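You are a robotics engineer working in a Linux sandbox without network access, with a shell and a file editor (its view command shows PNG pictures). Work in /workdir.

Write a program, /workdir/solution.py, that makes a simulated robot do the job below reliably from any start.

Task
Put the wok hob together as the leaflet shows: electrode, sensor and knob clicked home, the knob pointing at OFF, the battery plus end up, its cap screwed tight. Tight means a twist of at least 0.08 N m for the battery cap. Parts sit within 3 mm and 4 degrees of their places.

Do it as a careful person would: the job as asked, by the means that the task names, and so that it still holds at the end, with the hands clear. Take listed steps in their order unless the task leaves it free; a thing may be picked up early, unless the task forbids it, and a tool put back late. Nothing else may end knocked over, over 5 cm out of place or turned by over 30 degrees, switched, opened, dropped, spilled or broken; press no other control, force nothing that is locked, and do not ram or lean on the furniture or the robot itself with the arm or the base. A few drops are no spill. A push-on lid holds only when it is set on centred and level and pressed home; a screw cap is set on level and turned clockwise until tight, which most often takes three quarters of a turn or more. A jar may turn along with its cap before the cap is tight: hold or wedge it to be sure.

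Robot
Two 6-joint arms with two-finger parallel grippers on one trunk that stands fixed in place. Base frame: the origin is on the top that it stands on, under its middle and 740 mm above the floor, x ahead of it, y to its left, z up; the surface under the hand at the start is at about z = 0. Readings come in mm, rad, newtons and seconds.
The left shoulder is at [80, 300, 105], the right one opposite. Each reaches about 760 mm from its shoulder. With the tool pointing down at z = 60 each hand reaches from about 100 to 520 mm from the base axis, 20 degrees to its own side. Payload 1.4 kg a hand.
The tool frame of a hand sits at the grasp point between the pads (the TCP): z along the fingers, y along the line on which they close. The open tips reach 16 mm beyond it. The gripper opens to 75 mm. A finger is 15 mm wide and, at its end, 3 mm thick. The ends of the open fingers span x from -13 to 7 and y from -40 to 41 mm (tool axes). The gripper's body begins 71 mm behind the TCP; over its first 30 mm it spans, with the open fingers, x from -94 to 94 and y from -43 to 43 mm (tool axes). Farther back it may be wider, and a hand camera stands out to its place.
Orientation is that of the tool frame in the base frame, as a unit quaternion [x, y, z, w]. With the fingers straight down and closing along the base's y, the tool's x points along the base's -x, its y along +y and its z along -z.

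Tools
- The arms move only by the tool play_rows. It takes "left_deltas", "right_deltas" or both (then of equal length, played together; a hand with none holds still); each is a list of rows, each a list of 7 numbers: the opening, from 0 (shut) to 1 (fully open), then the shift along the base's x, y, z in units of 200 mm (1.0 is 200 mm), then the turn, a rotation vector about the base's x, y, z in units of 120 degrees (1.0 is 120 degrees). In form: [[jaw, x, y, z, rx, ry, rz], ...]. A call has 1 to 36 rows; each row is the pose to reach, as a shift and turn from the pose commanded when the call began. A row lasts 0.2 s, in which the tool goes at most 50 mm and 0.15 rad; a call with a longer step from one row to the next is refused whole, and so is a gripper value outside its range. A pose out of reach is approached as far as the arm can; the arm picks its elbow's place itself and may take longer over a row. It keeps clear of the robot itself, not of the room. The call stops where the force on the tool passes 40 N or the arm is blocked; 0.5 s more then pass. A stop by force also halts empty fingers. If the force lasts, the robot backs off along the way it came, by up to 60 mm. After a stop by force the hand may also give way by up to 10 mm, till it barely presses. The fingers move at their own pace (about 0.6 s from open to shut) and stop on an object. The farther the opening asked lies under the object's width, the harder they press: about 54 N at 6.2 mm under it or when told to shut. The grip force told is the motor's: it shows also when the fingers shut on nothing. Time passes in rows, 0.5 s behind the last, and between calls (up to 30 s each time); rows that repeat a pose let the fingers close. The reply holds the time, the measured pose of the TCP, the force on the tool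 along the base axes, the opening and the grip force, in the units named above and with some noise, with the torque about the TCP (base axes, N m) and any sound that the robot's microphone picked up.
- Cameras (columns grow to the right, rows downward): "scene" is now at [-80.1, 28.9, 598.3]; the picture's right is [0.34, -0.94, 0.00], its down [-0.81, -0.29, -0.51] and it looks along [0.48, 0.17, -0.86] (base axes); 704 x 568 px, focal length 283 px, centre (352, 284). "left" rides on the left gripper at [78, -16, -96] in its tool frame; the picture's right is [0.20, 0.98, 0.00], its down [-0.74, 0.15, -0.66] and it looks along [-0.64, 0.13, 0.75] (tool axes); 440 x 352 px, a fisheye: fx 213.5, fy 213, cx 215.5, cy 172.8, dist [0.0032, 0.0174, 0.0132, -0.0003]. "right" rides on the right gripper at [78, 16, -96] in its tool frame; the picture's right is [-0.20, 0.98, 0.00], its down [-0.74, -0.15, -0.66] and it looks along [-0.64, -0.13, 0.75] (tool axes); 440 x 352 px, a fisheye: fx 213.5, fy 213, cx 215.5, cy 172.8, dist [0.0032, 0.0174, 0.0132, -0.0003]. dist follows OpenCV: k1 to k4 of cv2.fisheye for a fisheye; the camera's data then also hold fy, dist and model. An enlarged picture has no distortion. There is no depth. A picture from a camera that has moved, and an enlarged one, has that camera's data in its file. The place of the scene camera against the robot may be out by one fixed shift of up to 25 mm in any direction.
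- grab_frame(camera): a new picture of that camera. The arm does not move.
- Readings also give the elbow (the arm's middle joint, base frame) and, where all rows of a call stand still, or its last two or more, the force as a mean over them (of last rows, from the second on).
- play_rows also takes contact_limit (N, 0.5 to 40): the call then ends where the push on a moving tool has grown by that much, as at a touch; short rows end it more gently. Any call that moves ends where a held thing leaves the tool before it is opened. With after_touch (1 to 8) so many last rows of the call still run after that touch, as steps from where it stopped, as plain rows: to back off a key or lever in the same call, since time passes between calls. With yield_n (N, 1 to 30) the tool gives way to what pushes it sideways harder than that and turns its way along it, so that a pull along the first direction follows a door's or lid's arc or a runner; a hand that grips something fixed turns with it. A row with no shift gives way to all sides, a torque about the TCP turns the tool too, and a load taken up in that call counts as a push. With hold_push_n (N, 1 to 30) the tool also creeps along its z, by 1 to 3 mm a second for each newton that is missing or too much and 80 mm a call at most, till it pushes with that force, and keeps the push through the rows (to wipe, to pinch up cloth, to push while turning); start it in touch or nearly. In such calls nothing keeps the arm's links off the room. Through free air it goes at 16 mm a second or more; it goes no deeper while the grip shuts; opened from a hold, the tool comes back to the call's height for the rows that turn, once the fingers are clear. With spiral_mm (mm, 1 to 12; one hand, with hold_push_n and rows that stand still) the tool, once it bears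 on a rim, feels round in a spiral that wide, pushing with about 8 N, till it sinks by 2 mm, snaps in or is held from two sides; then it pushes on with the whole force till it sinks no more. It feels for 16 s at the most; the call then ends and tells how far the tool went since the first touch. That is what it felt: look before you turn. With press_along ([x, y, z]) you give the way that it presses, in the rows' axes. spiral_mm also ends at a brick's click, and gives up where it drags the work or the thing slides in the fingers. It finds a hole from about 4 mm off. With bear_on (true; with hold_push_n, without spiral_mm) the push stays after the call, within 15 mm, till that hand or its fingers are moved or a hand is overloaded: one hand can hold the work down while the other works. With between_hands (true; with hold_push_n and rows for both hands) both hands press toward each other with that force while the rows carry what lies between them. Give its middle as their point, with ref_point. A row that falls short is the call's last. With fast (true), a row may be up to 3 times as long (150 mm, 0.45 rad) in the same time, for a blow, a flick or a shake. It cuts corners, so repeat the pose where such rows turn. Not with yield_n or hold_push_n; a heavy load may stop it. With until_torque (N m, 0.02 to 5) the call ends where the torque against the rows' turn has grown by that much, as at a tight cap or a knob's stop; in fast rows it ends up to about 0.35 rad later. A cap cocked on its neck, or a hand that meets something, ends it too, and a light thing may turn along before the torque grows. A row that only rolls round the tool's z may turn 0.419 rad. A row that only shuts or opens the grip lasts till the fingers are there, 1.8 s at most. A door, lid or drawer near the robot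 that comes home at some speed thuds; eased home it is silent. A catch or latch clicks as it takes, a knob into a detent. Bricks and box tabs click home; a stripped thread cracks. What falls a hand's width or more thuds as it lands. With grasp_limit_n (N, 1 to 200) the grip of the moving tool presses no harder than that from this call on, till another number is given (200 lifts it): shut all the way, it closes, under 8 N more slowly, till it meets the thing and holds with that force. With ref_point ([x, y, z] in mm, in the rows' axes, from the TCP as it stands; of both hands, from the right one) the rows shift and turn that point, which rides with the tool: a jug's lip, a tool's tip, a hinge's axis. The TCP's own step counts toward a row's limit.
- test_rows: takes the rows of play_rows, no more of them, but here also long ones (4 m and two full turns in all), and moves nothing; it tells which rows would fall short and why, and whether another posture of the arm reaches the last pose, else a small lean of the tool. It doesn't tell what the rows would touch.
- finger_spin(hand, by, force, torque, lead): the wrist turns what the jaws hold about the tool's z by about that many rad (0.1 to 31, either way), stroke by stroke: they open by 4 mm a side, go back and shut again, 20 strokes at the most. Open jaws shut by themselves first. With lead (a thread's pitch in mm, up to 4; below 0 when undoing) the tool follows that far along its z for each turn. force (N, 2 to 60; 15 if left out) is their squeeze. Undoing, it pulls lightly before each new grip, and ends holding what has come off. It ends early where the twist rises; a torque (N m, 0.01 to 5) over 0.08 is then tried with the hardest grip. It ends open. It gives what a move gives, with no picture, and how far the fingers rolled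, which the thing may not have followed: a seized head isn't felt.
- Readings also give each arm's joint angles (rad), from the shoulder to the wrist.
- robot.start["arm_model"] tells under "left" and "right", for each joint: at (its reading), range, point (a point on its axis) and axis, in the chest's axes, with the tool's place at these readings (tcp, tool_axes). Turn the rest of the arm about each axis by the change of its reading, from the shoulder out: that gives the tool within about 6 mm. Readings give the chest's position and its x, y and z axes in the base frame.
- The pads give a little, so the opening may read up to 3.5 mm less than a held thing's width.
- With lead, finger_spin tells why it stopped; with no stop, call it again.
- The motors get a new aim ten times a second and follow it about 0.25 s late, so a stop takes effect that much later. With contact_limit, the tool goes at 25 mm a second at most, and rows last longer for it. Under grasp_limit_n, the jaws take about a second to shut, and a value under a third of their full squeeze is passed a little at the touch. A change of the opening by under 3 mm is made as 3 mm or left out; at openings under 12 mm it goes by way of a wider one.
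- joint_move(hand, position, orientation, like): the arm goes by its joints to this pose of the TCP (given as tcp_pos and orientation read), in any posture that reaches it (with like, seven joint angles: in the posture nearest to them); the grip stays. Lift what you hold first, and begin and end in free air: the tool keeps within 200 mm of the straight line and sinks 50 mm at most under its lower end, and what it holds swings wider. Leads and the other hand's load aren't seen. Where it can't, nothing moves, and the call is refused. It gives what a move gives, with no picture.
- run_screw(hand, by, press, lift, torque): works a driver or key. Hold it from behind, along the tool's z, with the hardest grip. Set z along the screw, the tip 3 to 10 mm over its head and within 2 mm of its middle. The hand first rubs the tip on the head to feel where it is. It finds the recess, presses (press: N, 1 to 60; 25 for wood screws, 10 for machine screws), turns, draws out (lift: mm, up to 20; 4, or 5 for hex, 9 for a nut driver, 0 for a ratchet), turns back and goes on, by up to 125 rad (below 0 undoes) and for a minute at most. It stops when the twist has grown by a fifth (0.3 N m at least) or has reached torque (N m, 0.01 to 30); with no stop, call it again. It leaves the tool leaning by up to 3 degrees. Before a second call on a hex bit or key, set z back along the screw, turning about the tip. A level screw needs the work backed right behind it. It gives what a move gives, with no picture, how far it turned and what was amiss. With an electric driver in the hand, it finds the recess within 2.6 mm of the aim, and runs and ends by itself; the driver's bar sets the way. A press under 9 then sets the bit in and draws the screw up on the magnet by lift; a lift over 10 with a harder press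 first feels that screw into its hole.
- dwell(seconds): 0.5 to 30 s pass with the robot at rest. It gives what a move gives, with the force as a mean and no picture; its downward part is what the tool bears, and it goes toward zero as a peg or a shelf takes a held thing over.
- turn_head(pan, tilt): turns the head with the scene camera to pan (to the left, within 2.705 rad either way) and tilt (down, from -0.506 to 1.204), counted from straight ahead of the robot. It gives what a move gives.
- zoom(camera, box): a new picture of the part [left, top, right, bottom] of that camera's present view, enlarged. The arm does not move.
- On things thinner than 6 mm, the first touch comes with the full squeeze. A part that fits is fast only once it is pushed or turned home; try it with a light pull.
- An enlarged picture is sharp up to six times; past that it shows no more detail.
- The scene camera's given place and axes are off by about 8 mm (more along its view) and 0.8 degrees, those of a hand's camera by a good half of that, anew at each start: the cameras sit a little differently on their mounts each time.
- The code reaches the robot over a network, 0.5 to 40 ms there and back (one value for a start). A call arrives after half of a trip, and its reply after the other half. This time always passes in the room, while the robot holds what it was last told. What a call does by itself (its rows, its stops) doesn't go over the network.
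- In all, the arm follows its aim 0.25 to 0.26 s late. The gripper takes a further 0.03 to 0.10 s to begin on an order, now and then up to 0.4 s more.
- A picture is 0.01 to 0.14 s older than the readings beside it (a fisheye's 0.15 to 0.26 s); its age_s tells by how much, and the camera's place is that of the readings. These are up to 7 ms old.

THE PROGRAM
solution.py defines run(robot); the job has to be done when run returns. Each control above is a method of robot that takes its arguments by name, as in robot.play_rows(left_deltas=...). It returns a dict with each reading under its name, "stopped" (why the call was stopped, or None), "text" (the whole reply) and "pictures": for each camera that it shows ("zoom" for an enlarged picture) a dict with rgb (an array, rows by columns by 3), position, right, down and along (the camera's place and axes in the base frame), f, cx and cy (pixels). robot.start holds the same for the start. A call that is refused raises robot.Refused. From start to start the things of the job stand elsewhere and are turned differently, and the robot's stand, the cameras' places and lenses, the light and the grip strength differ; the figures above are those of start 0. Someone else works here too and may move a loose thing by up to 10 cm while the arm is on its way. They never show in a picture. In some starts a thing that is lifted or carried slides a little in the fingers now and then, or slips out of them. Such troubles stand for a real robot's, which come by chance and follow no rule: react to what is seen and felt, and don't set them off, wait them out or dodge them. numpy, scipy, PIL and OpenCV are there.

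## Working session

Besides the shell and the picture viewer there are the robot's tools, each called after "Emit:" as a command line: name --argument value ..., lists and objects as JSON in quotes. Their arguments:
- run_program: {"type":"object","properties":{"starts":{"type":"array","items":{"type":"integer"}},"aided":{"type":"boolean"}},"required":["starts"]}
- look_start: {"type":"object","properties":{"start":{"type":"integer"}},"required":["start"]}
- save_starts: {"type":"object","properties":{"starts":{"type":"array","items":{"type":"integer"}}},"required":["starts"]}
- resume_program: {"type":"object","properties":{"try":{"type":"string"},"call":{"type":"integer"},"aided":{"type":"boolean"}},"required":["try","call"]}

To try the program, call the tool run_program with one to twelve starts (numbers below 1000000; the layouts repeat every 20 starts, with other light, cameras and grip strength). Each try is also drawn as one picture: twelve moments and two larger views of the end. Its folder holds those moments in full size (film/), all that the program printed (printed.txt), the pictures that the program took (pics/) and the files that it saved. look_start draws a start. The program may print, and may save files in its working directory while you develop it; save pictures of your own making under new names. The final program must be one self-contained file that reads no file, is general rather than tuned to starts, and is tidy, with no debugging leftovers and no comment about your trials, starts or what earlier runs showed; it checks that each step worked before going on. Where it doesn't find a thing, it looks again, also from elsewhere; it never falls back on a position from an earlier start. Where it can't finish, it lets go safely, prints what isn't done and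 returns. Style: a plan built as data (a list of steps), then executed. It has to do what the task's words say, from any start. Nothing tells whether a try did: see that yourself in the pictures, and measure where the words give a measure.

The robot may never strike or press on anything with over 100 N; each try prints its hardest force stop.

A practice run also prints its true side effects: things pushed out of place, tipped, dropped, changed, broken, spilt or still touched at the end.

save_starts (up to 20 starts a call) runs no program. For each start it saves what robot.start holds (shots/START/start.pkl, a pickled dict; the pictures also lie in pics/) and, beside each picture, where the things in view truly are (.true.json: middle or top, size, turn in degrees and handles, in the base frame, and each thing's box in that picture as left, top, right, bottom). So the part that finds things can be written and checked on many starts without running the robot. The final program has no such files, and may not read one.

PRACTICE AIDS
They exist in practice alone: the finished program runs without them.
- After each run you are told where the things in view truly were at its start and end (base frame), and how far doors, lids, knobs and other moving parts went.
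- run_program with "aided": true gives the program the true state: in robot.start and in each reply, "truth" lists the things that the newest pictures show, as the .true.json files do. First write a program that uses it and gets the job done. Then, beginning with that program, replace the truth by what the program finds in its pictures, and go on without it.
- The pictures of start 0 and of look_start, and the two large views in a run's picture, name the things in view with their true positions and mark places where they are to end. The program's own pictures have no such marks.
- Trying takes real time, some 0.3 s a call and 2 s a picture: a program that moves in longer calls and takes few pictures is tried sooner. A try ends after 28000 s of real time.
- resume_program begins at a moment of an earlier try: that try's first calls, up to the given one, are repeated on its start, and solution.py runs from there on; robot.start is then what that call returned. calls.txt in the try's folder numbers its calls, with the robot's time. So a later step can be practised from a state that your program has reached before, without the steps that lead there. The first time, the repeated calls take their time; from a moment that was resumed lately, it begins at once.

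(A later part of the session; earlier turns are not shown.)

```bash
cd /workdir; cat src/e_cell.py src/f_parts.py
```

```text
# ---------------------------------------------------------------- the work cell: moving about and looking

class Link:
    """Passes calls to the robot and keeps its latest readings."""

    def __init__(self, robot):
        self.robot, self.reading, self.heard = robot, robot.start, []

    def call(self, name, **arguments):
        try:
            reply = getattr(self.robot, name)(**arguments)
        except self.robot.Refused as refusal:
            raise Trouble(f'{name} was refused: {refusal}') from None
        if 'left_tcp_pos' in reply:
            self.reading = reply
        self.heard += re.findall('snap|click|pop', ' '.join(re.findall('heard.*', reply['text'])))
        return reply


PARKED = np.array([-0.25, -0.6, 1.75, 0.6, np.pi / 2, 0])
POSTURE_NOISE = np.diag(np.repeat([0.35, 0.08 * DEG], 3) ** 2)


class Cell:
    """The two arms, the three cameras and what stands between them."""

    def __init__(self, robot):
        self.link = Link(robot)
        self.arms = {hand: Arm(self.link, hand, robot.start) for hand in ('left', 'right')}
        self.lenses = {name: View(picture, name) for name, picture in robot.start['pictures'].items()}
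        self.parts = {part.name: part for part in make_parts()}
        self.wood = {name: np.zeros((0, 3)) for name in self.lenses}
        self.hob = WORLD
        self.setbacks = []      # tool poses at which something went wrong

    def other(self, arm):
        return next(a for a in self.arms.values() if a is not arm)

    def fixtures(self):
        return [(BOARD, WORLD), (HOB, self.hob)]

    def pieces(self, but=()):
        return [(p.solids, p.T) for p in self.parts.values() if p.T is not None and p not in but]

    def things(self, but=()):
        return self.fixtures() + self.pieces(but)

    def feet(self):
        """What the robot stands on: the arms' plates and the foot of the head's mast."""
        return [([box((-38, 38), (-102, 102), (0, 20), 'black', pose(p=arm.foot)), tube(0, 62, 0, 20, 'black', (20, 0))],
                 arm.base()) for arm in self.arms.values()]

    def setbacks_near(self, tools):
        return sum(norm((tools - bad)[:, :3] * [35, 35, 35, 1], axis=(1, 2)) < 25 for bad in self.setbacks)

    @property
    def middle_line(self):
        return self.arms['left'].base()[1, 3]

    # ------------------------------------------------------------ free moves

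    def room(self, arm, q, points, things=None, enough=30.0, opening=FULL_OPENING, other=None):
        """The free room at the postures q: from the arm and points of its hand to the things, and to the robot itself."""
        frames = arm.frames(q)
        balls, hand = arm.balls(frames), place(frames[6], points)
        things = things or self.things([arm.load]) + [(KEEP_CLEAR, WORLD)]
        outer, radii = balls[:, 3:], arm.radii[3:]
        to_things = np.minimum(np.minimum(distance(things, hand, enough), hand[..., 2]).min(1),
                               (np.minimum(distance(things, outer, enough + 50), outer[..., 2]) - radii).min(1))
        other, posture = self.other(arm), other
        theirs = other.frames(other.q if posture is None else posture)
        mast = apply(arm.base(), np.linspace((20, 0, 20), (-120, 0, 560), 12))
        fixed = np.vstack([other.balls(theirs), mast, apply(theirs[6], other.hand_points(other.opening, False)[::4])])
        sizes = np.r_[other.radii, [50] * len(mast), [15] * (len(fixed) - len(mast) - len(other.radii))] + 12

        def apart(a, a_size, b, b_size):
            square = (a * a).sum(-1)[..., :, None] + (b * b).sum(-1)[..., None, :] - 2 * a @ np.swapaxes(b, -1, -2)
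            return (np.sqrt(np.abs(square)) - np.reshape(a_size, (-1, 1)) - b_size).min((-1, -2))

        points = arm.hand_points(opening, False)
        padding = np.where(points[:, 0] < 10, np.clip(8 - points[:, 2] / 5, 0, 24), 4)
        to_robot = [apart(place(frames[6], points), 0, fixed, sizes), apart(outer, radii, fixed, sizes)]
        for frames in (frames, arm.chain(q)):
            balls = arm.balls(frames)
            to_robot += [apart(place(frames[6], points), padding, balls[:, :9], arm.radii[:9]),
                         apart(place(frames[6], points), 0, balls[:, 9:13], arm.radii[9:13]),
                         apart(balls[:, 15:], arm.radii[15:] + 20, balls[:, :7], arm.radii[:7])]
        return to_things, np.min(to_robot, 0)

    def route(self, arm, goal, opening, widening=0.15):
        """Corners of a clear way to the joint angles goal, or None. Away from its ends the way has to widen."""
        start, points = arm.q, arm.hand_points(opening, False)
        if arm.load is not None:
            points = np.vstack([points, apply(arm.load.in_hand, arm.load.points)])

        def room(q):
            return np.minimum(*self.room(arm, q, points, opening=opening))

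        ends = np.array([start, goal])
        end_room, end_places = room(ends), place(arm.frames(ends)[6], points[::20])

        def clear(a, b):
            q = np.linspace(a, b, int(np.abs(b - a) @ [550, 550, 450, 250, 200, 130] / 25) + 2)
            away = norm(place(arm.frames(q)[6], points[::20])[:, None] - end_places, axis=-1).min(-1)
            return (room(q) > np.minimum(22, (end_room - 3 + widening * away).min(1))).all()

        if clear(start, goal):
            return [goal]

        def above(q):
            T = arm.frames(q)[6]
            outward = unit((T[:3, 3] - apply(arm.base(), arm.foot)) * [1, 1, 0])
            found = [arm.joints(moved(T, Z * up - outward * back, np.cross(outward, Z) * lean * DEG)) for up, back, lean
                     in ((40, 0, 0), (40, 0, 10), (50, 40, 0), (90, 0, 0), (90, 0, 20), (160, 0, 10), (160, 0, 35))]
            return [[]] + [[r] for r in found if arm.slack(r) > 0.02 and clear(q, r)]

        def length(way):
            return sum(np.abs(b - a) @ [1.3, 1.3, 1.1, 1, 1, 0.8] for a, b in zip(way, way[1:]))

        pairs = list(itertools.product(above(start), above(goal)))
        half = (start + goal) / 2
        middles = [[np.array([half[0], lift, elbow, 1.0, np.pi / 2, half[5]])]
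                   for lift, elbow in ((0.0, 1.4), (-0.4, 1.8), (-0.2, 1.3))]
        middles += [[np.array([q[0], -0.2, 1.4, 1.0, np.pi / 2, q[5]]) for q in ends]]
        for group in ([[]], middles):
            for way in sorted(([start, *a, *m, *b, goal] for a, b in pairs for m in group), key=length)[:50]:
                if all(clear(a, b) for a, b in zip(way, way[1:])):
                    return way[1:]
        return self.route(arm, goal, opening, 0.03) if widening > 0.03 else None

    def travel(self, arm, goal, opening=None):
        """Takes the arm through free air to the joint angles goal."""
        way = self.route(arm, goal, max(arm.opening, opening or 0))
        if way is None:
            raise Trouble(f'the {arm.hand} arm has no clear way')
        if opening is not None:
            arm.jaw = opening
        arm.trim, arm.force, arm.bias = np.eye(4), np.zeros(3), np.zeros(6)
        arm.follow([q + arm.give(q) for q in way], pace=1.0 if arm.load is None else 0.8, rest=2)

    def park(self, arm):
        for _ in range(3):
            if np.abs(arm.q - PARKED).max() < 0.1:
                return
            if self.route(arm, PARKED, arm.opening):
                break
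            arm.steer(raised(arm.tool, 25))
        self.travel(arm, PARKED)

    # ------------------------------------------------------------ pictures

    def camera_pose(self, camera):
        return self.lenses[camera].T if camera == 'scene' else self.arms[camera].tool @ self.arms[camera].mount()

    def camera_doubt(self, camera):
        if camera == 'scene':
            return POSTURE_NOISE / 4
        arm = self.arms[camera]
        J = arm.camera_slopes(arm.q)[1]
        return 4 * (J @ arm.spread @ J.T + POSTURE_NOISE)

    def look(self, camera, points=None, margin=0.0):
        """A picture, enlarged around the points and margin mm more if any are given. None if they are out of view."""
        lens = self.lenses[camera]
        lens.T = self.camera_pose(camera)
        if points is None:
            picture = self.link.call('grab_frame', camera=camera)['pictures'][camera]
        else:
            points = np.reshape(points, (-1, 3))
            pixels = lens.pixels(points)
            if not lens.shows(pixels).any():
                return None
            low, high = np.maximum(pixels.min(0), 0), np.minimum(pixels.max(0), lens.size)
            shape = lens.size / lens.size[0] if camera == 'scene' else np.ones(2)
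            extra = 2 * margin * lens.focal[0] / norm(points.mean(0) - lens.T[:3, 3])
            widest = lens.size[0] if camera == 'scene' else 250
            size = shape * np.clip(((high - low + extra) / shape).max(), lens.size[0] / 6, widest)
            low = np.clip((low + high - size) / 2, 0, lens.size - size)
            picture = self.link.call('zoom', camera=camera, box=np.r_[low, low + size].tolist())['pictures']['zoom']
        view = View(picture, camera)
        view.T = lens.T
        view.robot = [thing for arm in self.arms.values() for thing in arm.bulk()]
        return view

    def sample_wood(self, views):
        """Notes the colour of the board, against which a camera's other colours are judged."""
        for view in views:
            pixels = grid((0, 0), view.size, (30, 30)).reshape(-1, 2)
            on_board = cast(self.fixtures() + view.robot, view.T[:3, 3], view.rays(pixels))[1] == 0
            colours = sample(view.smooth, pixels[None])[0][on_board & view.shows(pixels)]
            self.wood[view.camera] = np.vstack([self.wood[view.camera], colours])

    def landmarks(self, views, T, solids=HOB + BOARD):
        """Sights of the hob for views of one camera whose pose is T, nudged by the first six unknowns."""
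        def blockers(view):
            return lambda x: [(s, inv(T @ nudge(x)) @ P) for s, P in self.pieces()] + [
                (s, inv(view.T) @ P) for s, P in view.robot]

        return [Sight(view, solids, lambda x: inv(T @ nudge(x)), blockers(view)) for view in views]

    def find_camera(self, views, doubt):
        """Fits the pose of a camera to the hob in its views, searching as widely as the doubt asks."""
        T, wide = views[0].T, views[0]
        start = np.zeros(6)
        off = np.sqrt(np.trace(doubt[3:, 3:]) + np.trace(doubt[:3, :3]) / norm(T[:3, 3] - 72 * Z) ** 2)
        if off * wide.focal[0] > 4:
            tries = []
            for roll in (0, -3 * DEG, 3 * DEG) if off > 2 * DEG else (0,):
                sight, = self.landmarks([wide], T @ pose(rot(Z * roll)))
                trace = Trace(wide, HOB, sight.place(start), sight.blockers(start))
                if len(trace.at) < 30:
                    continue
                middle = trace.at.mean(0)
                for shift in trace.slides(min(2.5 * off, 0.25) * wide.focal[0], 2):
                    turn = T[:3, :3].T @ swing(wide.rays(middle + shift), wide.rays(middle)) + Z * roll
                    tries.append(fit_edges(self.landmarks([wide], T), doubt, np.r_[0, 0, 0, turn], (14, 8, 4)))
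            if tries:
                start = max(tries, key=lambda fit: fit.share).x
        return fit_edges(self.landmarks(views, T), doubt, start, (8, 4, 3))

    def take_bearings(self, arm, views):
        """Learns the arm's errors from views of the hob that its camera has just taken."""
        q, doubt = arm.q, self.camera_doubt(arm.hand)
        fit = self.find_camera(views, doubt)
        note('bearings', arm.hand, fit.share, fit.counts, fit.x[:3], fit.x[3:] / DEG)  # dev
        if fit.share < 0.6 or sum(fit.counts) < 80:
            return False
        known = np.linalg.inv(fit.spread)
        alone = np.linalg.inv(known - 0.999 * np.linalg.inv(doubt))
        arm.fixes.append((q, views[0].T @ nudge(alone @ known @ fit.x), np.linalg.inv(alone + POSTURE_NOISE)))
        arm.learn()
        for view in views:
            view.T = view.T @ nudge(fit.x)
        self.sample_wood(views)
        return True

    # ------------------------------------------------------------ getting to know the place

    def raise_arms(self):
        """Lifts both hands from where they start and swings them out of the head camera's view."""
        for arm in self.arms.values():
            up = arm.ideal_joints(moved(arm.aim, (-10, 0, 150), -32 * DEG * Y))
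            arm.follow([up, PARKED])

    def find_hob(self):
        """Finds the hob with the head camera, which fixes the world frame and that camera's true pose in it."""
        for pan in (0.15, 0.6, -0.35):
            self.link.call('turn_head', pan=pan, tilt=1.0)
            view = self.lenses['scene'] = View(self.link.call('grab_frame', camera='scene')['pictures']['scene'], 'scene')
            view.robot, tries = [], []
            doubt = np.diag(np.repeat([25, 1.5 * DEG], 3) ** 2)
            for y, yaw in itertools.product(range(-150, 400, 130), (0, -8 * DEG, 8 * DEG)):
                hob = pose(rot(Z * yaw), (370, y, 0))
                trace = Trace(view, HOB, inv(view.told) @ hob, spacing=3)
                if len(trace.at) > 50:
                    at = view.pixels(apply(hob, 72 * Z)) + trace.slides(0.11 * view.focal[0])[0]
                    hob[:2, 3] = view.on_level(at, 72)[:2]
                    T = inv(hob) @ view.told
                    fit = fit_edges(self.landmarks([view], T, HOB), doubt, reaches=(10, 6, 3, 3))
                    tries.append((fit.share, T @ nudge(fit.x)))
            for _, view.T in sorted(tries, key=lambda t: -t[0])[:3]:
                views = [self.look('scene', HOB[0].corners, 15)]
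                if views[0] is None:
                    continue
                views[0].robot = []
                fit = self.find_camera(views, doubt / 9)
                note('hob', fit.share, [round(t[0], 2) for t in tries])  # dev
                if fit.share < 0.75:
                    continue
                view.T = views[0].T = view.T @ nudge(fit.x)
                stand = view.T @ inv(view.told)
                R = rot(Z * heading(stand[:3, 0]))
                for arm in self.arms.values():
                    arm.stand = pose(R, (view.T[:3, 3] - R @ view.told[:3, 3]) * [1, 1, 0])
                views += [self.look('scene', [(x, y, 0) for x in (-170, 170) for y in ys])
                          for ys in ((100, 420), (-420, -100))]
                fit = fit_edges(self.landmarks([v for v in views if v], view.T), doubt / 25, reaches=(6, 4, 3))
                view.T = view.T @ nudge(fit.x)
                self.sample_wood(v for v in views if v)
                note('scene', np.array(fit.shares), fit.x[:3], fit.x[3:] / DEG, inv(arm.stand)[:3, 3])  # dev
                return
        raise Trouble('the hob is not in sight')

    def viewpoints(self, arm, target, distances, heights, lowest):
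        """Joint angles at which the hand's camera sees the target above its fingertips, with the hand in free air."""
        poses = []
        for far, height, side, roll in itertools.product(distances, heights, range(0, 360, 20), range(0, 360, 30)):
            R = rot(Z * side * DEG) @ rot(Y * (90 + height) * DEG) @ rot(Z * roll * DEG)
            poses.append(pose(R @ rot(-20 * DEG * X), target - far * R[:, 2]))
        q = arm.joints(np.array(poses) @ inv(arm.mount()))
        q = q[arm.slack(q) > 0.1]
        frames, points = arm.frames(q), arm.hand_points(FULL_OPENING, False)
        free = np.minimum(*self.room(arm, q, points, enough=45)) > 40
        return q[free & (place(frames[6], points)[..., 2].min(1) > lowest) & (frames[6][:, 2, 2] < -0.3)]

    def calibrate(self, arm):
        """Shows the hob to the hand's camera from the postures that tell most about the arm's errors."""
        options = self.viewpoints(arm, np.array([0, 0, 72.0]), (230, 290, 360), (30, 45, 60, 75), 150)
        noise = 4 * POSTURE_NOISE
        for _ in range(20):
            poses, J = arm.camera_slopes(options)
            gain = np.linalg.slogdet(J @ arm.spread @ np.swapaxes(J, 1, 2) + noise)[1]
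            if not arm.fixes:
                gain = poses[:, 2, 3] / 30
            best = np.argmax(gain - 0.8 * norm(options - arm.q, axis=1))
            q, options = options[best], np.delete(options, best, 0)
            if self.route(arm, q, FULL_OPENING) is None:
                continue
            self.travel(arm, q)
            views = [self.look(arm.hand), self.look(arm.hand, HOB[0].corners)]
            self.take_bearings(arm, [v for v in views if v])
            if len(arm.fixes) >= 7:
                note('errors', arm.errors[:3], arm.errors[3:18] / DEG, arm.errors[18:21], arm.errors[21:] / DEG)  # dev
                return
        raise Trouble(f'the {arm.hand} camera does not make out the hob')


# ---------------------------------------------------------------- the parts and the ways to hold them

ANY_PITCH = np.arange(-180, 180, 7.5)
STEEP_PITCH = np.arange(-7.5, 40, 7.5)


@dataclass
class Grip:
    """Where the pads may take a part: on a band of its height, width apart, with their middle at one of the spots."""
    width: float
    band: tuple
    spots: list
    pitches: object = field(default_factory=lambda: ANY_PITCH)
    frames: tuple = (WORLD,)
    spare: float = 12.0
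    cost: float = 0.0

    def holds(self):
        """The tool's poses in the part's frame, each with a cost that grows as the line of contact gets shorter."""
        for spot, pitch, back in itertools.product(self.spots, self.pitches, (0, 1.2, 2.4, 3.6)):
            T = pose(rot(Y * (180 - pitch) * DEG), spot) @ pose(p=-PAD - Z * back)
            line = apply(inv(T), [(spot[0], spot[1], z) for z in np.arange(*self.band, 0.25)])
            sides = FINGER[0].planes[(np.abs(FINGER[0].planes[:, 1]) < 0.1) & (FINGER[0].planes[:, 2] > -0.9)]
            contact = 0.25 * np.clip(-(line @ sides[:, :3].T + sides[:, 3]).max(1) / 3, 0, 1).sum()
            if contact > 2.5:
                for frame in self.frames:
                    yield frame @ T, self, self.cost + 8 / contact


def turns(count, first=0.0):
    return [pose(rot(Z * (first + 2 * np.pi * i / count))) for i in range(count)]


def by_ends(length):
    """The grip of a lying pin by its two ends, good for pulling it out of a tight spot."""
    return Grip(length, (-3, 3), [(0, 0, 0)], np.arange(-30, 31, 15), (pose(rot(X * 90 * DEG), Z * length / 2),
                                                                     pose(rot(X * -90 * DEG), Z * length / 2)), cost=1.5)


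@dataclass(eq=False)
class Part:
    name: str
    solids: list
    grips: list
    rests: tuple = (0, 90, 180)     # the tilts, in degrees, at which it may be put down
    symmetry: int = 24              # in how many turns about its axis it looks alike; 24 stands for round
    weight: float = 0.3
    T: object = None
    last_seen: object = None
    in_hand: object = None
    seat: object = None
    seated: bool = False
    fast: bool = False              # clicked home or screwed tight
    presses: int = 0

    def __post_init__(self):
        corners = np.vstack([s.skin(4) for s in self.solids])
        self.height, self.radius = corners[:, 2].max(), norm(corners[:, :2], axis=1).max()
        self.middle, self.reach = Z * self.height / 2, np.hypot(self.radius, self.height / 2)
        self.points = skin(self.solids, max(4, self.reach / 6))
        self.hull = corners[ConvexHull(corners).vertices]
        self.spins = np.array(turns(self.symmetry))
        self.regular_holds = [hold for grip in self.grips for hold in grip.holds()]
        self.set_holds()

    def set_holds(self, more=()):
        poses, self.hold_grips, costs = zip(*self.regular_holds, *more)
        self.holds, self.hold_costs = np.array(poses), np.array(costs)

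    @property
    def round(self):
        return self.symmetry == 24

    @property
    def centre(self):
        return apply(self.T, self.middle)

    def lose(self):
        self.last_seen, self.T, self.seated = self.centre, None, False

    def resting(self, spot, tilt, yaw):
        """Its pose when it rests with its middle over the spot."""
        T = pose(rot(Z * yaw) @ rot(Y * tilt), spot) @ pose(p=-self.middle)
        return moved(T, Z * (spot[2] - apply(T, self.hull)[:, 2].min()))

    def attitudes(self):
        """The ways in which it may be found lying, in groups from likely to unlikely."""
        def tilted(*tilts):
            return [T @ pose(rot(Y * tilt * DEG)) for tilt in tilts for T in turns(1 if tilt % 180 == 0 else 16)]

        if self.height > 3 * self.radius:
            return tilted(0, 90, 180), tilted(68, 112, 45, 135)
        return tilted(0), tilted(12, 28, 90, 180), tilted(50, 150)

    def tidy(self, T):
        """The same pose, with a round part's meaningless turn set so that its y axis lies level."""
        if not self.round:
            return T
        return pose(rot(Z * heading(T[:3, 2])) @ rot(Y * np.arccos(np.clip(T[2, 2], -1, 1))), T[:3, 3])


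def make_parts():
    def wall(radius, height):
        return [(0, radius, height), (0, -radius, height)]

    return [Part('electrode', ELECTRODE, [Grip(12.4, (9, 25), [(0, 0, 17.5), (0, 0, 19)]), by_ends(35)], (90,)),
            Part('sensor', SENSOR, [Grip(13, (9, 22), [(0, 0, 16.5), (0, 0, 18)]), by_ends(37)], (90,)),
            Part('burner head', BURNER_HEAD, [Grip(32, (24, 39.5), [(0, 0, 33)], np.arange(-45, 61, 7.5))], (0,),
                 weight=1.7),
            Part('flame ring', FLAME_RING, [Grip(13.8, (0, 13.5), wall(41.2, 11.5), STEEP_PITCH, spare=9)], (0,),
                 weight=1.8),
            Part('ring cover', RING_COVER, [Grip(20.8, (6.6, 13.8), wall(39.6, 11), STEEP_PITCH, spare=9)], (0,),
                 weight=1.5),
            Part('crown', CROWN, [Grip(38, (10, 21.4), [(0, 0, 15.5)])]),
            Part('crown cover', CROWN_COVER, [Grip(42, (7, 14), [(0, 0, 10.5)])]),
            Part('collar', COLLAR, [Grip(47.4, (0.5, 8.3), [(0, 0, 7), (0, 0, 2)])]),
            Part('battery', BATTERY, [Grip(14, (0, 49), [(0, 0, 45), (0, 0, 48)]), by_ends(50.5)], (0, 90)),
            Part('knob', KNOB, [Grip(38, (0, 12), [(0, 0, 8)], frames=turns(24))], symmetry=1),
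            Part('battery cap', CAP, [Grip(30, (0, 23.5), [(0, 0, 14)])]),
            Part('wok stand', WOK_STAND, [Grip(6.3, (62, 73.5), [(50, 0, 64), (-50, 0, 64)], np.arange(-15, 61, 7.5),
                                               turns(1, 45 * DEG), 14)], (0,), 4, weight=4.0)]
```

```bash
cd /workdir; cat src/g_look.py src/g_search.py
```

```text
# ---------------------------------------------------------------- measuring parts

@dataclass
class Finding:
    """Where a part is, how well the pictures bear that out, and the cameras' poses that go with it."""
    T: np.ndarray
    share: float
    cameras: dict


def measure(cell, part, views, T, doubt, reach=3.0):
    """Fits a part, about T give or take doubt (mm, degrees), together with the cameras, to the views."""
    names = sorted({view.camera for view in views})
    prior = block_diag(np.diag((np.array(doubt) * np.repeat([1, DEG], 3)) ** 2), *map(cell.camera_doubt, names))
    about = pose(p=apply(T, part.middle))
    fixed = cell.things([p for p in cell.parts.values() if p is part or not p.seated])
    loose = cell.pieces([p for p in cell.parts.values() if p is part or p.seated])

    def at(x):
        return about @ nudge(x) @ inv(about) @ T

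    def eye(view, x):
        return view.T @ nudge(x[6 + 6 * names.index(view.camera):])

    def sight(view, solids, where, weight):
        def blockers(x):
            C = inv(eye(view, x))
            return [(s, C @ P) for s, P in fixed + loose + [(part.solids, at(x))] if s is not solids] + [
                (s, inv(view.T) @ P) for s, P in view.robot]

        return Sight(view, solids, lambda x: inv(eye(view, x)) @ where(x), blockers, weight,
                     view.focal[0] / norm(about[:3, 3] - view.T[:3, 3]))

    sights = [sight(view, part.solids, at, 1.0) for view in views]
    sights += [sight(view, solids, lambda x, P=P: P, 0.5) for view in views for solids, P in fixed]
    fit = fit_edges(sights, prior, reaches=np.geomspace(reach, 0.3, 3 + int(np.log2(reach))))
    counts = fit.counts[:len(views)]
    found = Finding(at(fit.x), np.dot(fit.shares[:len(views)], counts) / (sum(counts) + 8),
                    {view.camera: eye(view, fit.x) for view in views})
    note('measure', part.name, [v.id for v in views], found.share, np.array(fit.shares[:len(views)]), counts, 'x', fit.x[:3], fit.x[3:6] / DEG, 'cam', fit.x[6:9], 'hob', np.array(fit.shares[len(views)+1::len(fixed)]))  # dev
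    for v in views:  # dev
        if found.share > _LOG['views'][v.id].get('share', -1): _LOG['views'][v.id].update(share=found.share, fitT=found.cameras[v.camera], fit=(part.name, found.T))  # dev
    return found


SURE_SHARE, LEAST_SHARE = 0.72, 0.5


def observe(cell, arm, part, guesses, doubt, also=()):
    """Measures a part with the hand's and the head's camera, beginning with each guess till one fits; None if none does.

    The pictures take in the points also. The arm is told how far its camera turned out to be from where it was read."""
    points = np.vstack([apply(guesses[0], part.hull), *also])
    views = [view for view in (cell.look(arm.hand, points, 8), cell.look('scene', points, 15)) if view]

    def starts():
        yield from guesses
        for T, view in itertools.product(guesses, views):
            C, middle = inv(view.T), apply(T, part.middle)
            trace = Trace(view, part.solids, C @ T, [(s, C @ P) for s, P in view.robot + cell.things([part])])
            far = norm(middle - view.T[:3, 3])
            for shift in trace.slides(9 * view.focal[0] / far) if len(trace.at) > 30 else ():
                shift = view.T[:3, 3] + far * view.rays(view.pixels(middle) + shift) - middle
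                if norm(shift) > 0.7:
                    yield moved(T, shift)

    best = Finding(None, 0.0, {})
    for T in starts() if views else ():
        best = max(best, measure(cell, part, views, T, doubt), key=lambda found: found.share)
        if best.share > SURE_SHARE:
            break
    if best.share < LEAST_SHARE:
        return None
    if arm.hand in best.cameras:
        arm.trim = best.cameras[arm.hand] @ inv(cell.camera_pose(arm.hand)) @ arm.trim
    return best.T


def confirmed(cell, part):
    """Whether a close look of the head camera shows the part where it is thought to be."""
    view = cell.look('scene', apply(part.T, part.hull), 15)
    return view is None or measure(cell, part, [view], part.T, (0.7, 0.7, 0.3, 1, 1, 1.5), 2).share > LEAST_SHARE


# ---------------------------------------------------------------- searching for parts

# Ranges of lightness, redness and blueness, as logarithms against the colour of the board's wood.
PAINTS = {'black': ((-3, -0.1), (-0.23, -0.08), (0.24, 0.45)), 'white': ((-0.1, 1.2), (-0.24, -0.12), (0.21, 0.38)),
          'brass': ((-0.8, 0.9), (-0.13, 0.2), (-0.65, -0.24)), 'copper': ((-0.9, 0.5), (0.15, 0.5), (-0.62, -0.06)),
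          'green': ((-1, 0.3), (-0.95, -0.35), (-0.3, 0.1)), 'red': ((-1.3, -0.2), (0.55, 1.1), (0.08, 0.34)),
          'steel': ((-0.35, 0.5), (-0.2, -0.1), (0.175, 0.27))}
CLEAR_FIT, FAIR_FIT = 0.8, 0.6
WORK_AREA = np.array([(-330.0, -480), (210, 520)])


def likeness(rgb, wood, paint):
    """How much colours look like a paint, from 0 to 1."""
    r, g, b = np.moveaxis(np.log((rgb + 8) / np.float32(wood + 8)), -1, 0)
    result = 1
    for value, (low, high), soft in zip((g, r - g, b - g - 0.1 * np.minimum(g, 0)), PAINTS[paint], (0.2, 0.06, 0.04)):
        result = result * np.clip(1 + np.minimum(value - low, high - value) / soft, 0, 1)
    return result


class Survey:
    """A plan view of some of the work area, in which parts are looked for by their colours and shapes."""

    def __init__(self, cell, camera, around=None, radius=0, tile=200):
        low, high = WORK_AREA if around is None else np.clip([around[:2] - radius, around[:2] + radius], *WORK_AREA)
        high = np.maximum(high, low + 40)
        middles = grid(low, high, np.ceil((high - low) / tile).astype(int)).reshape(-1, 2)
        views = [cell.look(camera, (*middle, 12), 0.62 * tile) for middle in middles]
        views = [view for view in views if view] or [cell.look(camera, apply(cell.camera_pose(camera), 100 * Z), 100)]
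        self.view = view = stitch(views, low, high)
        self.cell, self.robot, wood = cell, views[0].robot, np.median(cell.wood[camera], 0)
        self.eye, self.small = view.T[:3, 3], view.shrunk(2)
        self.grain = grain(self.small)
        self.paints = {paint: likeness(self.small, wood, paint) * self.small.any(2) for paint in PAINTS}
        self.rays = view.rays(grid((0, 0), view.size, view.size // 4))
        x, y, _ = np.moveaxis(view.on_level(grid((0, 0), view.size, view.size // 4), 12), -1, 0)
        on_case = cast([(HOB[:1], cell.hob)], self.eye, self.rays.reshape(-1, 3))[1].reshape(x.shape) == 0
        self.unexplained = np.float32(on_case | (x < 160))
        self.explain(self.robot + cell.feet() + [(HOB[2:], cell.hob)] + cell.pieces())

    def explain(self, things):
        which = cast(things, self.eye, self.rays.reshape(-1, 3))[1].reshape(self.unexplained.shape)
        self.unexplained *= cv2.erode(np.float32(which < 0), np.ones((3, 3)))

    def spots(self, part):
        """Pixels at which there is a patch of the part's colour and size, the likeliest first."""
        paint, n = part.solids[0].paint, int(part.reach / 2) + 5
        rays = unit(np.insert(grid((-2 * n - 1,) * 2, (2 * n + 1,) * 2, (2 * n + 1,) * 2), 2, -2000, axis=2))
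        own = [i for i, solid in enumerate(part.solids) if solid.paint == paint]
        shadow = np.mean([np.isin(cast([(part.solids, T @ spin @ pose(p=-part.middle))], 2000 * Z, rays.reshape(-1, 3))[1], own)
                          for T in part.attitudes()[0] for spin in turns(1 if part.round else 7)], 0).reshape(rays.shape[:2])
        kernel = np.float32(shadow / shadow.sum() - (shadow == 0) / (shadow == 0).sum())
        patches = cv2.resize(self.paints[paint], self.unexplained.shape[::-1], interpolation=cv2.INTER_AREA)
        score = cv2.filter2D(patches * self.unexplained, -1, kernel, borderType=cv2.BORDER_CONSTANT)
        return [4 * p + 2 for p in peaks(score, int(4 + part.reach / 3))[:int(2 + 110 / part.reach)] if score[p[1], p[0]] > 0.15]

    def overlap(self, part, T, blockers, reach):
        """How well the part's colours cover those in the picture, for each shift up to reach, and how much of it shows."""
        corners = self.view.pixels(apply(T, part.hull))
        pixels = grid(corners.min(0) - 16, corners.max(0) + 16, [int(26 + part.reach / 4)] * 2).reshape(-1, 2)
        rays = self.view.rays(pixels)
        depth, which = cast([(part.solids, T)], self.eye, rays)
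        shows = (depth < cast(blockers, self.eye, rays)[0]) & self.view.shows(pixels)
        paints = np.array([s.paint for s in part.solids])[which]
        around = (which < 0) & (sample(self.unexplained, pixels[None] / 4)[0] > 0.5)
        right, area = np.zeros((2, 2 * reach + 1, 2 * reach + 1))
        for paint in sorted({s.paint for s in part.solids}):
            own, main = shows & (paints == paint), paint == part.solids[0].paint
            right += shifted_sums(self.paints[paint], pixels[own] / 2, np.full(own.sum(), 2 - main), reach)
            area += own.sum() * (2 - main)
            if main or paint == 'copper':
                area += shifted_sums(self.paints[paint], pixels[around] / 2, np.full(around.sum(), 0.7), reach)
        return right / np.maximum(area, 1), shows.sum() / max((which >= 0).sum(), 1)

    def trace(self, part, T, blockers):
        C = inv(self.view.T)
        return Trace(self.view, part.solids, C @ T, [(s, C @ P) for s, P in blockers])

    def slide(self, part, T, blockers, reach):
        """The best match, and the pose with it, as a part at T is shifted by up to reach mm."""
        score = self.overlap(part, T, blockers, reach)[0]
        score *= 0.3 + np.maximum(self.trace(part, T, blockers).agreement(self.grain, 2, reach), 0)
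        centre = apply(T, part.middle)
        there = self.view.on_level(self.view.pixels(centre) + 2 * (peaks(score, 1)[0] - reach), centre[2])
        return score.max(), moved(T, there - centre)

    def grounded(self, part, T):
        """The pose along the line of sight at which the part rests on what is under it."""
        centre = apply(T, part.middle)
        way = unit(self.eye - centre)
        shifts = np.outer(np.arange(-40, 60, 0.5), way)
        points = apply(T, np.vstack([part.points, part.hull])) + shifts[:, None]
        room = np.minimum(distance(self.cell.things([part]) + [(UNDER_BOARD, WORLD)], points, 3), points[..., 2]).min(1)
        free = (room[:-1] > -0.2) | ((room[:-1] > -2) & (room[1:] < room[:-1] + 0.03))
        return moved(T, shifts[free.argmax()]) if free.any() else T

    def refine(self, part, T, blockers, sunk=False):
        """How well the part fits the picture near T, from 0 to 1, and its pose there."""
        C = inv(self.view.T)
        lean = 1 if abs(T[2, 2]) > 0.999 else 3 if abs(T[2, 2]) < 0.01 else 12
        for reaches in ((8, 5), (4, 3)):
            about = pose(p=apply(T, part.middle))
            sight = Sight(self.view, part.solids, lambda x: C @ about @ nudge(x) @ inv(about) @ T,
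                          lambda x: [(s, C @ P) for s, P in blockers])
            fit = fit_edges([sight], np.r_[[1 if sunk else 5] * 2, 0.3, lean * DEG, lean * DEG, 12 * DEG], reaches=reaches)
            T = self.view.T @ sight.place(fit.x)
            T = T if sunk else self.grounded(part, T)
        colour, seen = self.overlap(part, T, blockers, 0)
        trace = self.trace(part, T, blockers)
        borne = trace.support(C @ T) - 0.5
        edges = 0.5 + borne @ np.where(trace.outline, 1, 0.5) / max(trace.outline.sum(), 20)
        return edges * min(1, colour.item() + 0.15) * np.clip(3 * seen - 0.8, 0, 1) - 0.003 * lean + 0.06 * sunk, T

    def identify(self, part, pixel, attitudes):
        """The best fit of a part, in one of the attitudes, around a pixel."""
        ray, blockers = self.view.rays(pixel), self.cell.things([part])
        ground = self.eye[2] + ray[2] * min(cast(blockers, self.eye, ray[None])[0][0], -self.eye[2] / ray[2])
        blockers = [([s], P) for solids, P in blockers + self.robot for s in solids
                    if norm(np.cross(apply(P, s.centre) - self.eye, ray)) < s.reach + part.reach + 15]
        tries = []
        for T in attitudes:
            height = ground - apply(T, part.hull - part.middle)[:, 2].min()
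            T = moved(T, self.view.on_level(pixel, height)) @ pose(p=-part.middle)
            tries.append(self.slide(part, T, blockers, int(7 + part.reach / 5)))
        nests = [pose(p=hole) for hole in HOLDER_HOLES if part.radius < 8] + [part.seat] * (part.seat is not None)
        fits = [self.refine(part, T, blockers, sunk=True) for T in nests
                if norm(self.view.pixels(apply(T, part.middle)) - pixel) < 30]
        for _, T in sorted((t for t in tries if t[0] > 0.22), key=first, reverse=True)[:3]:
            if not part.round:
                T = max((self.slide(part, T @ spin, blockers, 4) for spin in turns(20 * part.symmetry)[:20]), key=first)[1]
            if abs(T[2, 2]) < 0.9:
                T = max((self.slide(part, moved(T, turn=Z * yaw * DEG), blockers, 4) for yaw in (-8, 0, 8)), key=first)[1]
            fits.append(self.refine(part, T, blockers))
        return max(fits, key=first, default=(0.0, None))

    def find(self, parts, least):
        """Gives a pose to each of the parts that the view shows; the clearest cases are settled first."""
        best = {part: (0.0, None) for part in parts}

        def accept(part, enough):
            quality, T = best[part]
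            if quality > 0 and np.mean(distance(self.cell.pieces(), apply(T, part.points), 5) < 2) > 0.5:
                best[part] = 0.0, None
            elif quality > enough:
                part.T = part.tidy(T)
                self.explain([(part.solids, T)])
                note('found', part.name, group, quality, part.centre, np.arccos(T[2, 2]) / DEG, 'true', _true(part.name))  # dev

        for group in range(3):
            for part in sorted((p for p in parts if p.T is None), key=lambda p: -p.reach):
                for attitudes, pixel in itertools.product(part.attitudes()[group:group + 1], self.spots(part)):
                    if best[part][0] <= CLEAR_FIT:
                        best[part] = max(best[part], self.identify(part, pixel, attitudes), key=first)
                accept(part, CLEAR_FIT)
        for part in sorted((p for p in parts if p.T is None), key=lambda p: -best[p][0]):
            accept(part, least)

    def misses(self, part):
        """Whether the place where the part was is in plain view and the part isn't there."""
        colour, seen = self.overlap(part, part.T, self.cell.things([part]) + self.robot, 2)
        return seen > 0.9 and colour.max() < 0.45


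def lookouts(cell, near):
    """Brings the hands' cameras over the work area, first where the head camera doesn't see, and surveys from there."""
    points = np.insert(grid((-300, -410), (150, 450), (18, 34)).reshape(-1, 2), 2, 14, axis=1)
    eye, parked = cell.lenses['scene'].T[:3, 3], [thing for arm in cell.arms.values() for thing in arm.bulk()]
    points = points[distance(cell.things() + parked + cell.feet(), points + 20 * Z, 20) > 12]
    hidden = cast(cell.things() + parked, eye, unit(points - eye))[0] < norm(points - eye, axis=1)
    urge = (hidden * np.where(points[:, 0] < -130, 1, 0.3) + 0.01) * (1 + 5 * sum(norm(points - p, axis=1) < 130 for p in near))
    close = norm(points[:, None] - points, axis=2) < 85
    while urge.any():
        group = close[np.argmax(close @ urge)]
        target, urge[group] = np.average(points[group], 0, urge[group]), 0
        for arm in sorted(cell.arms.values(), key=lambda a: norm(apply(a.base(), a.foot) - target)):
            cell.park(cell.other(arm))
            options = cell.viewpoints(arm, target, (240, 290), (55, 70, 85), 110)
            eyes = (arm.frames(options)[6] @ arm.mount())[:, :3, 3]
            costs = norm(options - arm.q, axis=1) / 10 - unit(eyes - target)[:, 2]
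            q = next((q for q in options[np.argsort(costs)[:3]] if cell.route(arm, q, arm.opening)), None)
            if q is not None:
                cell.travel(arm, q)
                yield Survey(cell, arm.hand, target, 125, 125)
                break


def search(cell, parts, patience=99):
    """Looks for parts: near where they were, then everywhere with the arms away, then from so many lookouts."""
    near = [part.last_seen for part in parts if part.last_seen is not None]

    def surveys():
        for spot in near:
            yield Survey(cell, 'scene', spot, 190)
        for arm in cell.arms.values():
            cell.park(arm)
        yield Survey(cell, 'scene')
        yield from itertools.islice(lookouts(cell, near), patience)

    for number, survey in enumerate(surveys()):
        survey.find(parts, FAIR_FIT if number >= len(near) else CLEAR_FIT)
        if all(part.T is not None for part in parts):
            return


def locate_hob(cell, widely):
    """How well the head camera makes out the hob, and the hob's pose."""
    view = cell.look('scene', apply(cell.hob, HOB[0].corners), 110 if widely else 15)
    C, middle, guesses, found = inv(view.T), apply(cell.hob, 72 * Z), [cell.hob], []
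    blockers = [(s, C @ P) for s, P in view.robot + cell.pieces()]
    for yaw in range(-30, 31, 6) if widely else ():
        T = moved(cell.hob, turn=Z * yaw * DEG)
        shift, = Trace(view, HOB, C @ T).slides(120 * view.focal[0] / norm(middle - view.T[:3, 3]))
        guesses.append(moved(T, view.on_level(view.pixels(middle) + shift, 72) - middle))
    for T in guesses:
        sight = Sight(view, HOB, lambda x: C @ T @ nudge(x), lambda x: blockers)
        fit = fit_edges([sight], (10, 10, 0.001, 1e-6, 1e-6, 0.1), reaches=(10, 5, 3))
        found.append((fit.share * min(1, sum(fit.counts) / 80), T @ nudge(fit.x)))
    return max(found, key=first)


def follow_hob(cell):
    """Makes sure that the hob stands where it stood, or else gives it and its seated parts their new poses."""
    def shifted(T):
        return norm(apply(T, HOB[0].corners) - apply(cell.hob, HOB[0].corners), axis=1).max() > 1.5

    share, T = locate_hob(cell, False)
    note('HOB', share, gap(WORLD, T) * [1, 1, 1, 57, 57, 57])  # dev
    if share < 0.6 or shifted(T):
        for arm in cell.arms.values():
            cell.park(arm)
        share, T = locate_hob(cell, True)
        note('HOB WIDE', share, gap(WORLD, T) * [1, 1, 1, 57, 57, 57])  # dev
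        if share > 0.6 and shifted(T):
            before, cell.hob = cell.hob, T
            cell.hob = locate_hob(cell, False)[1]
            for part in (p for p in cell.parts.values() if p.seated):
                part.T = cell.hob @ inv(before) @ part.T


def review(cell):
    """Makes sure that the parts are still where they were seen, and finds those that aren't."""
    follow_hob(cell)
    survey = Survey(cell, 'scene', tile=540)
    gone = [p for p in cell.parts.values()
            if p.T is not None and survey.misses(p) and not (p.seated and confirmed(cell, p))]
    for part in gone:
        note('GONE', part.name, part.centre, _true(part.name))  # dev
        part.lose()
    if gone:
        search(cell, gone, 3)
```

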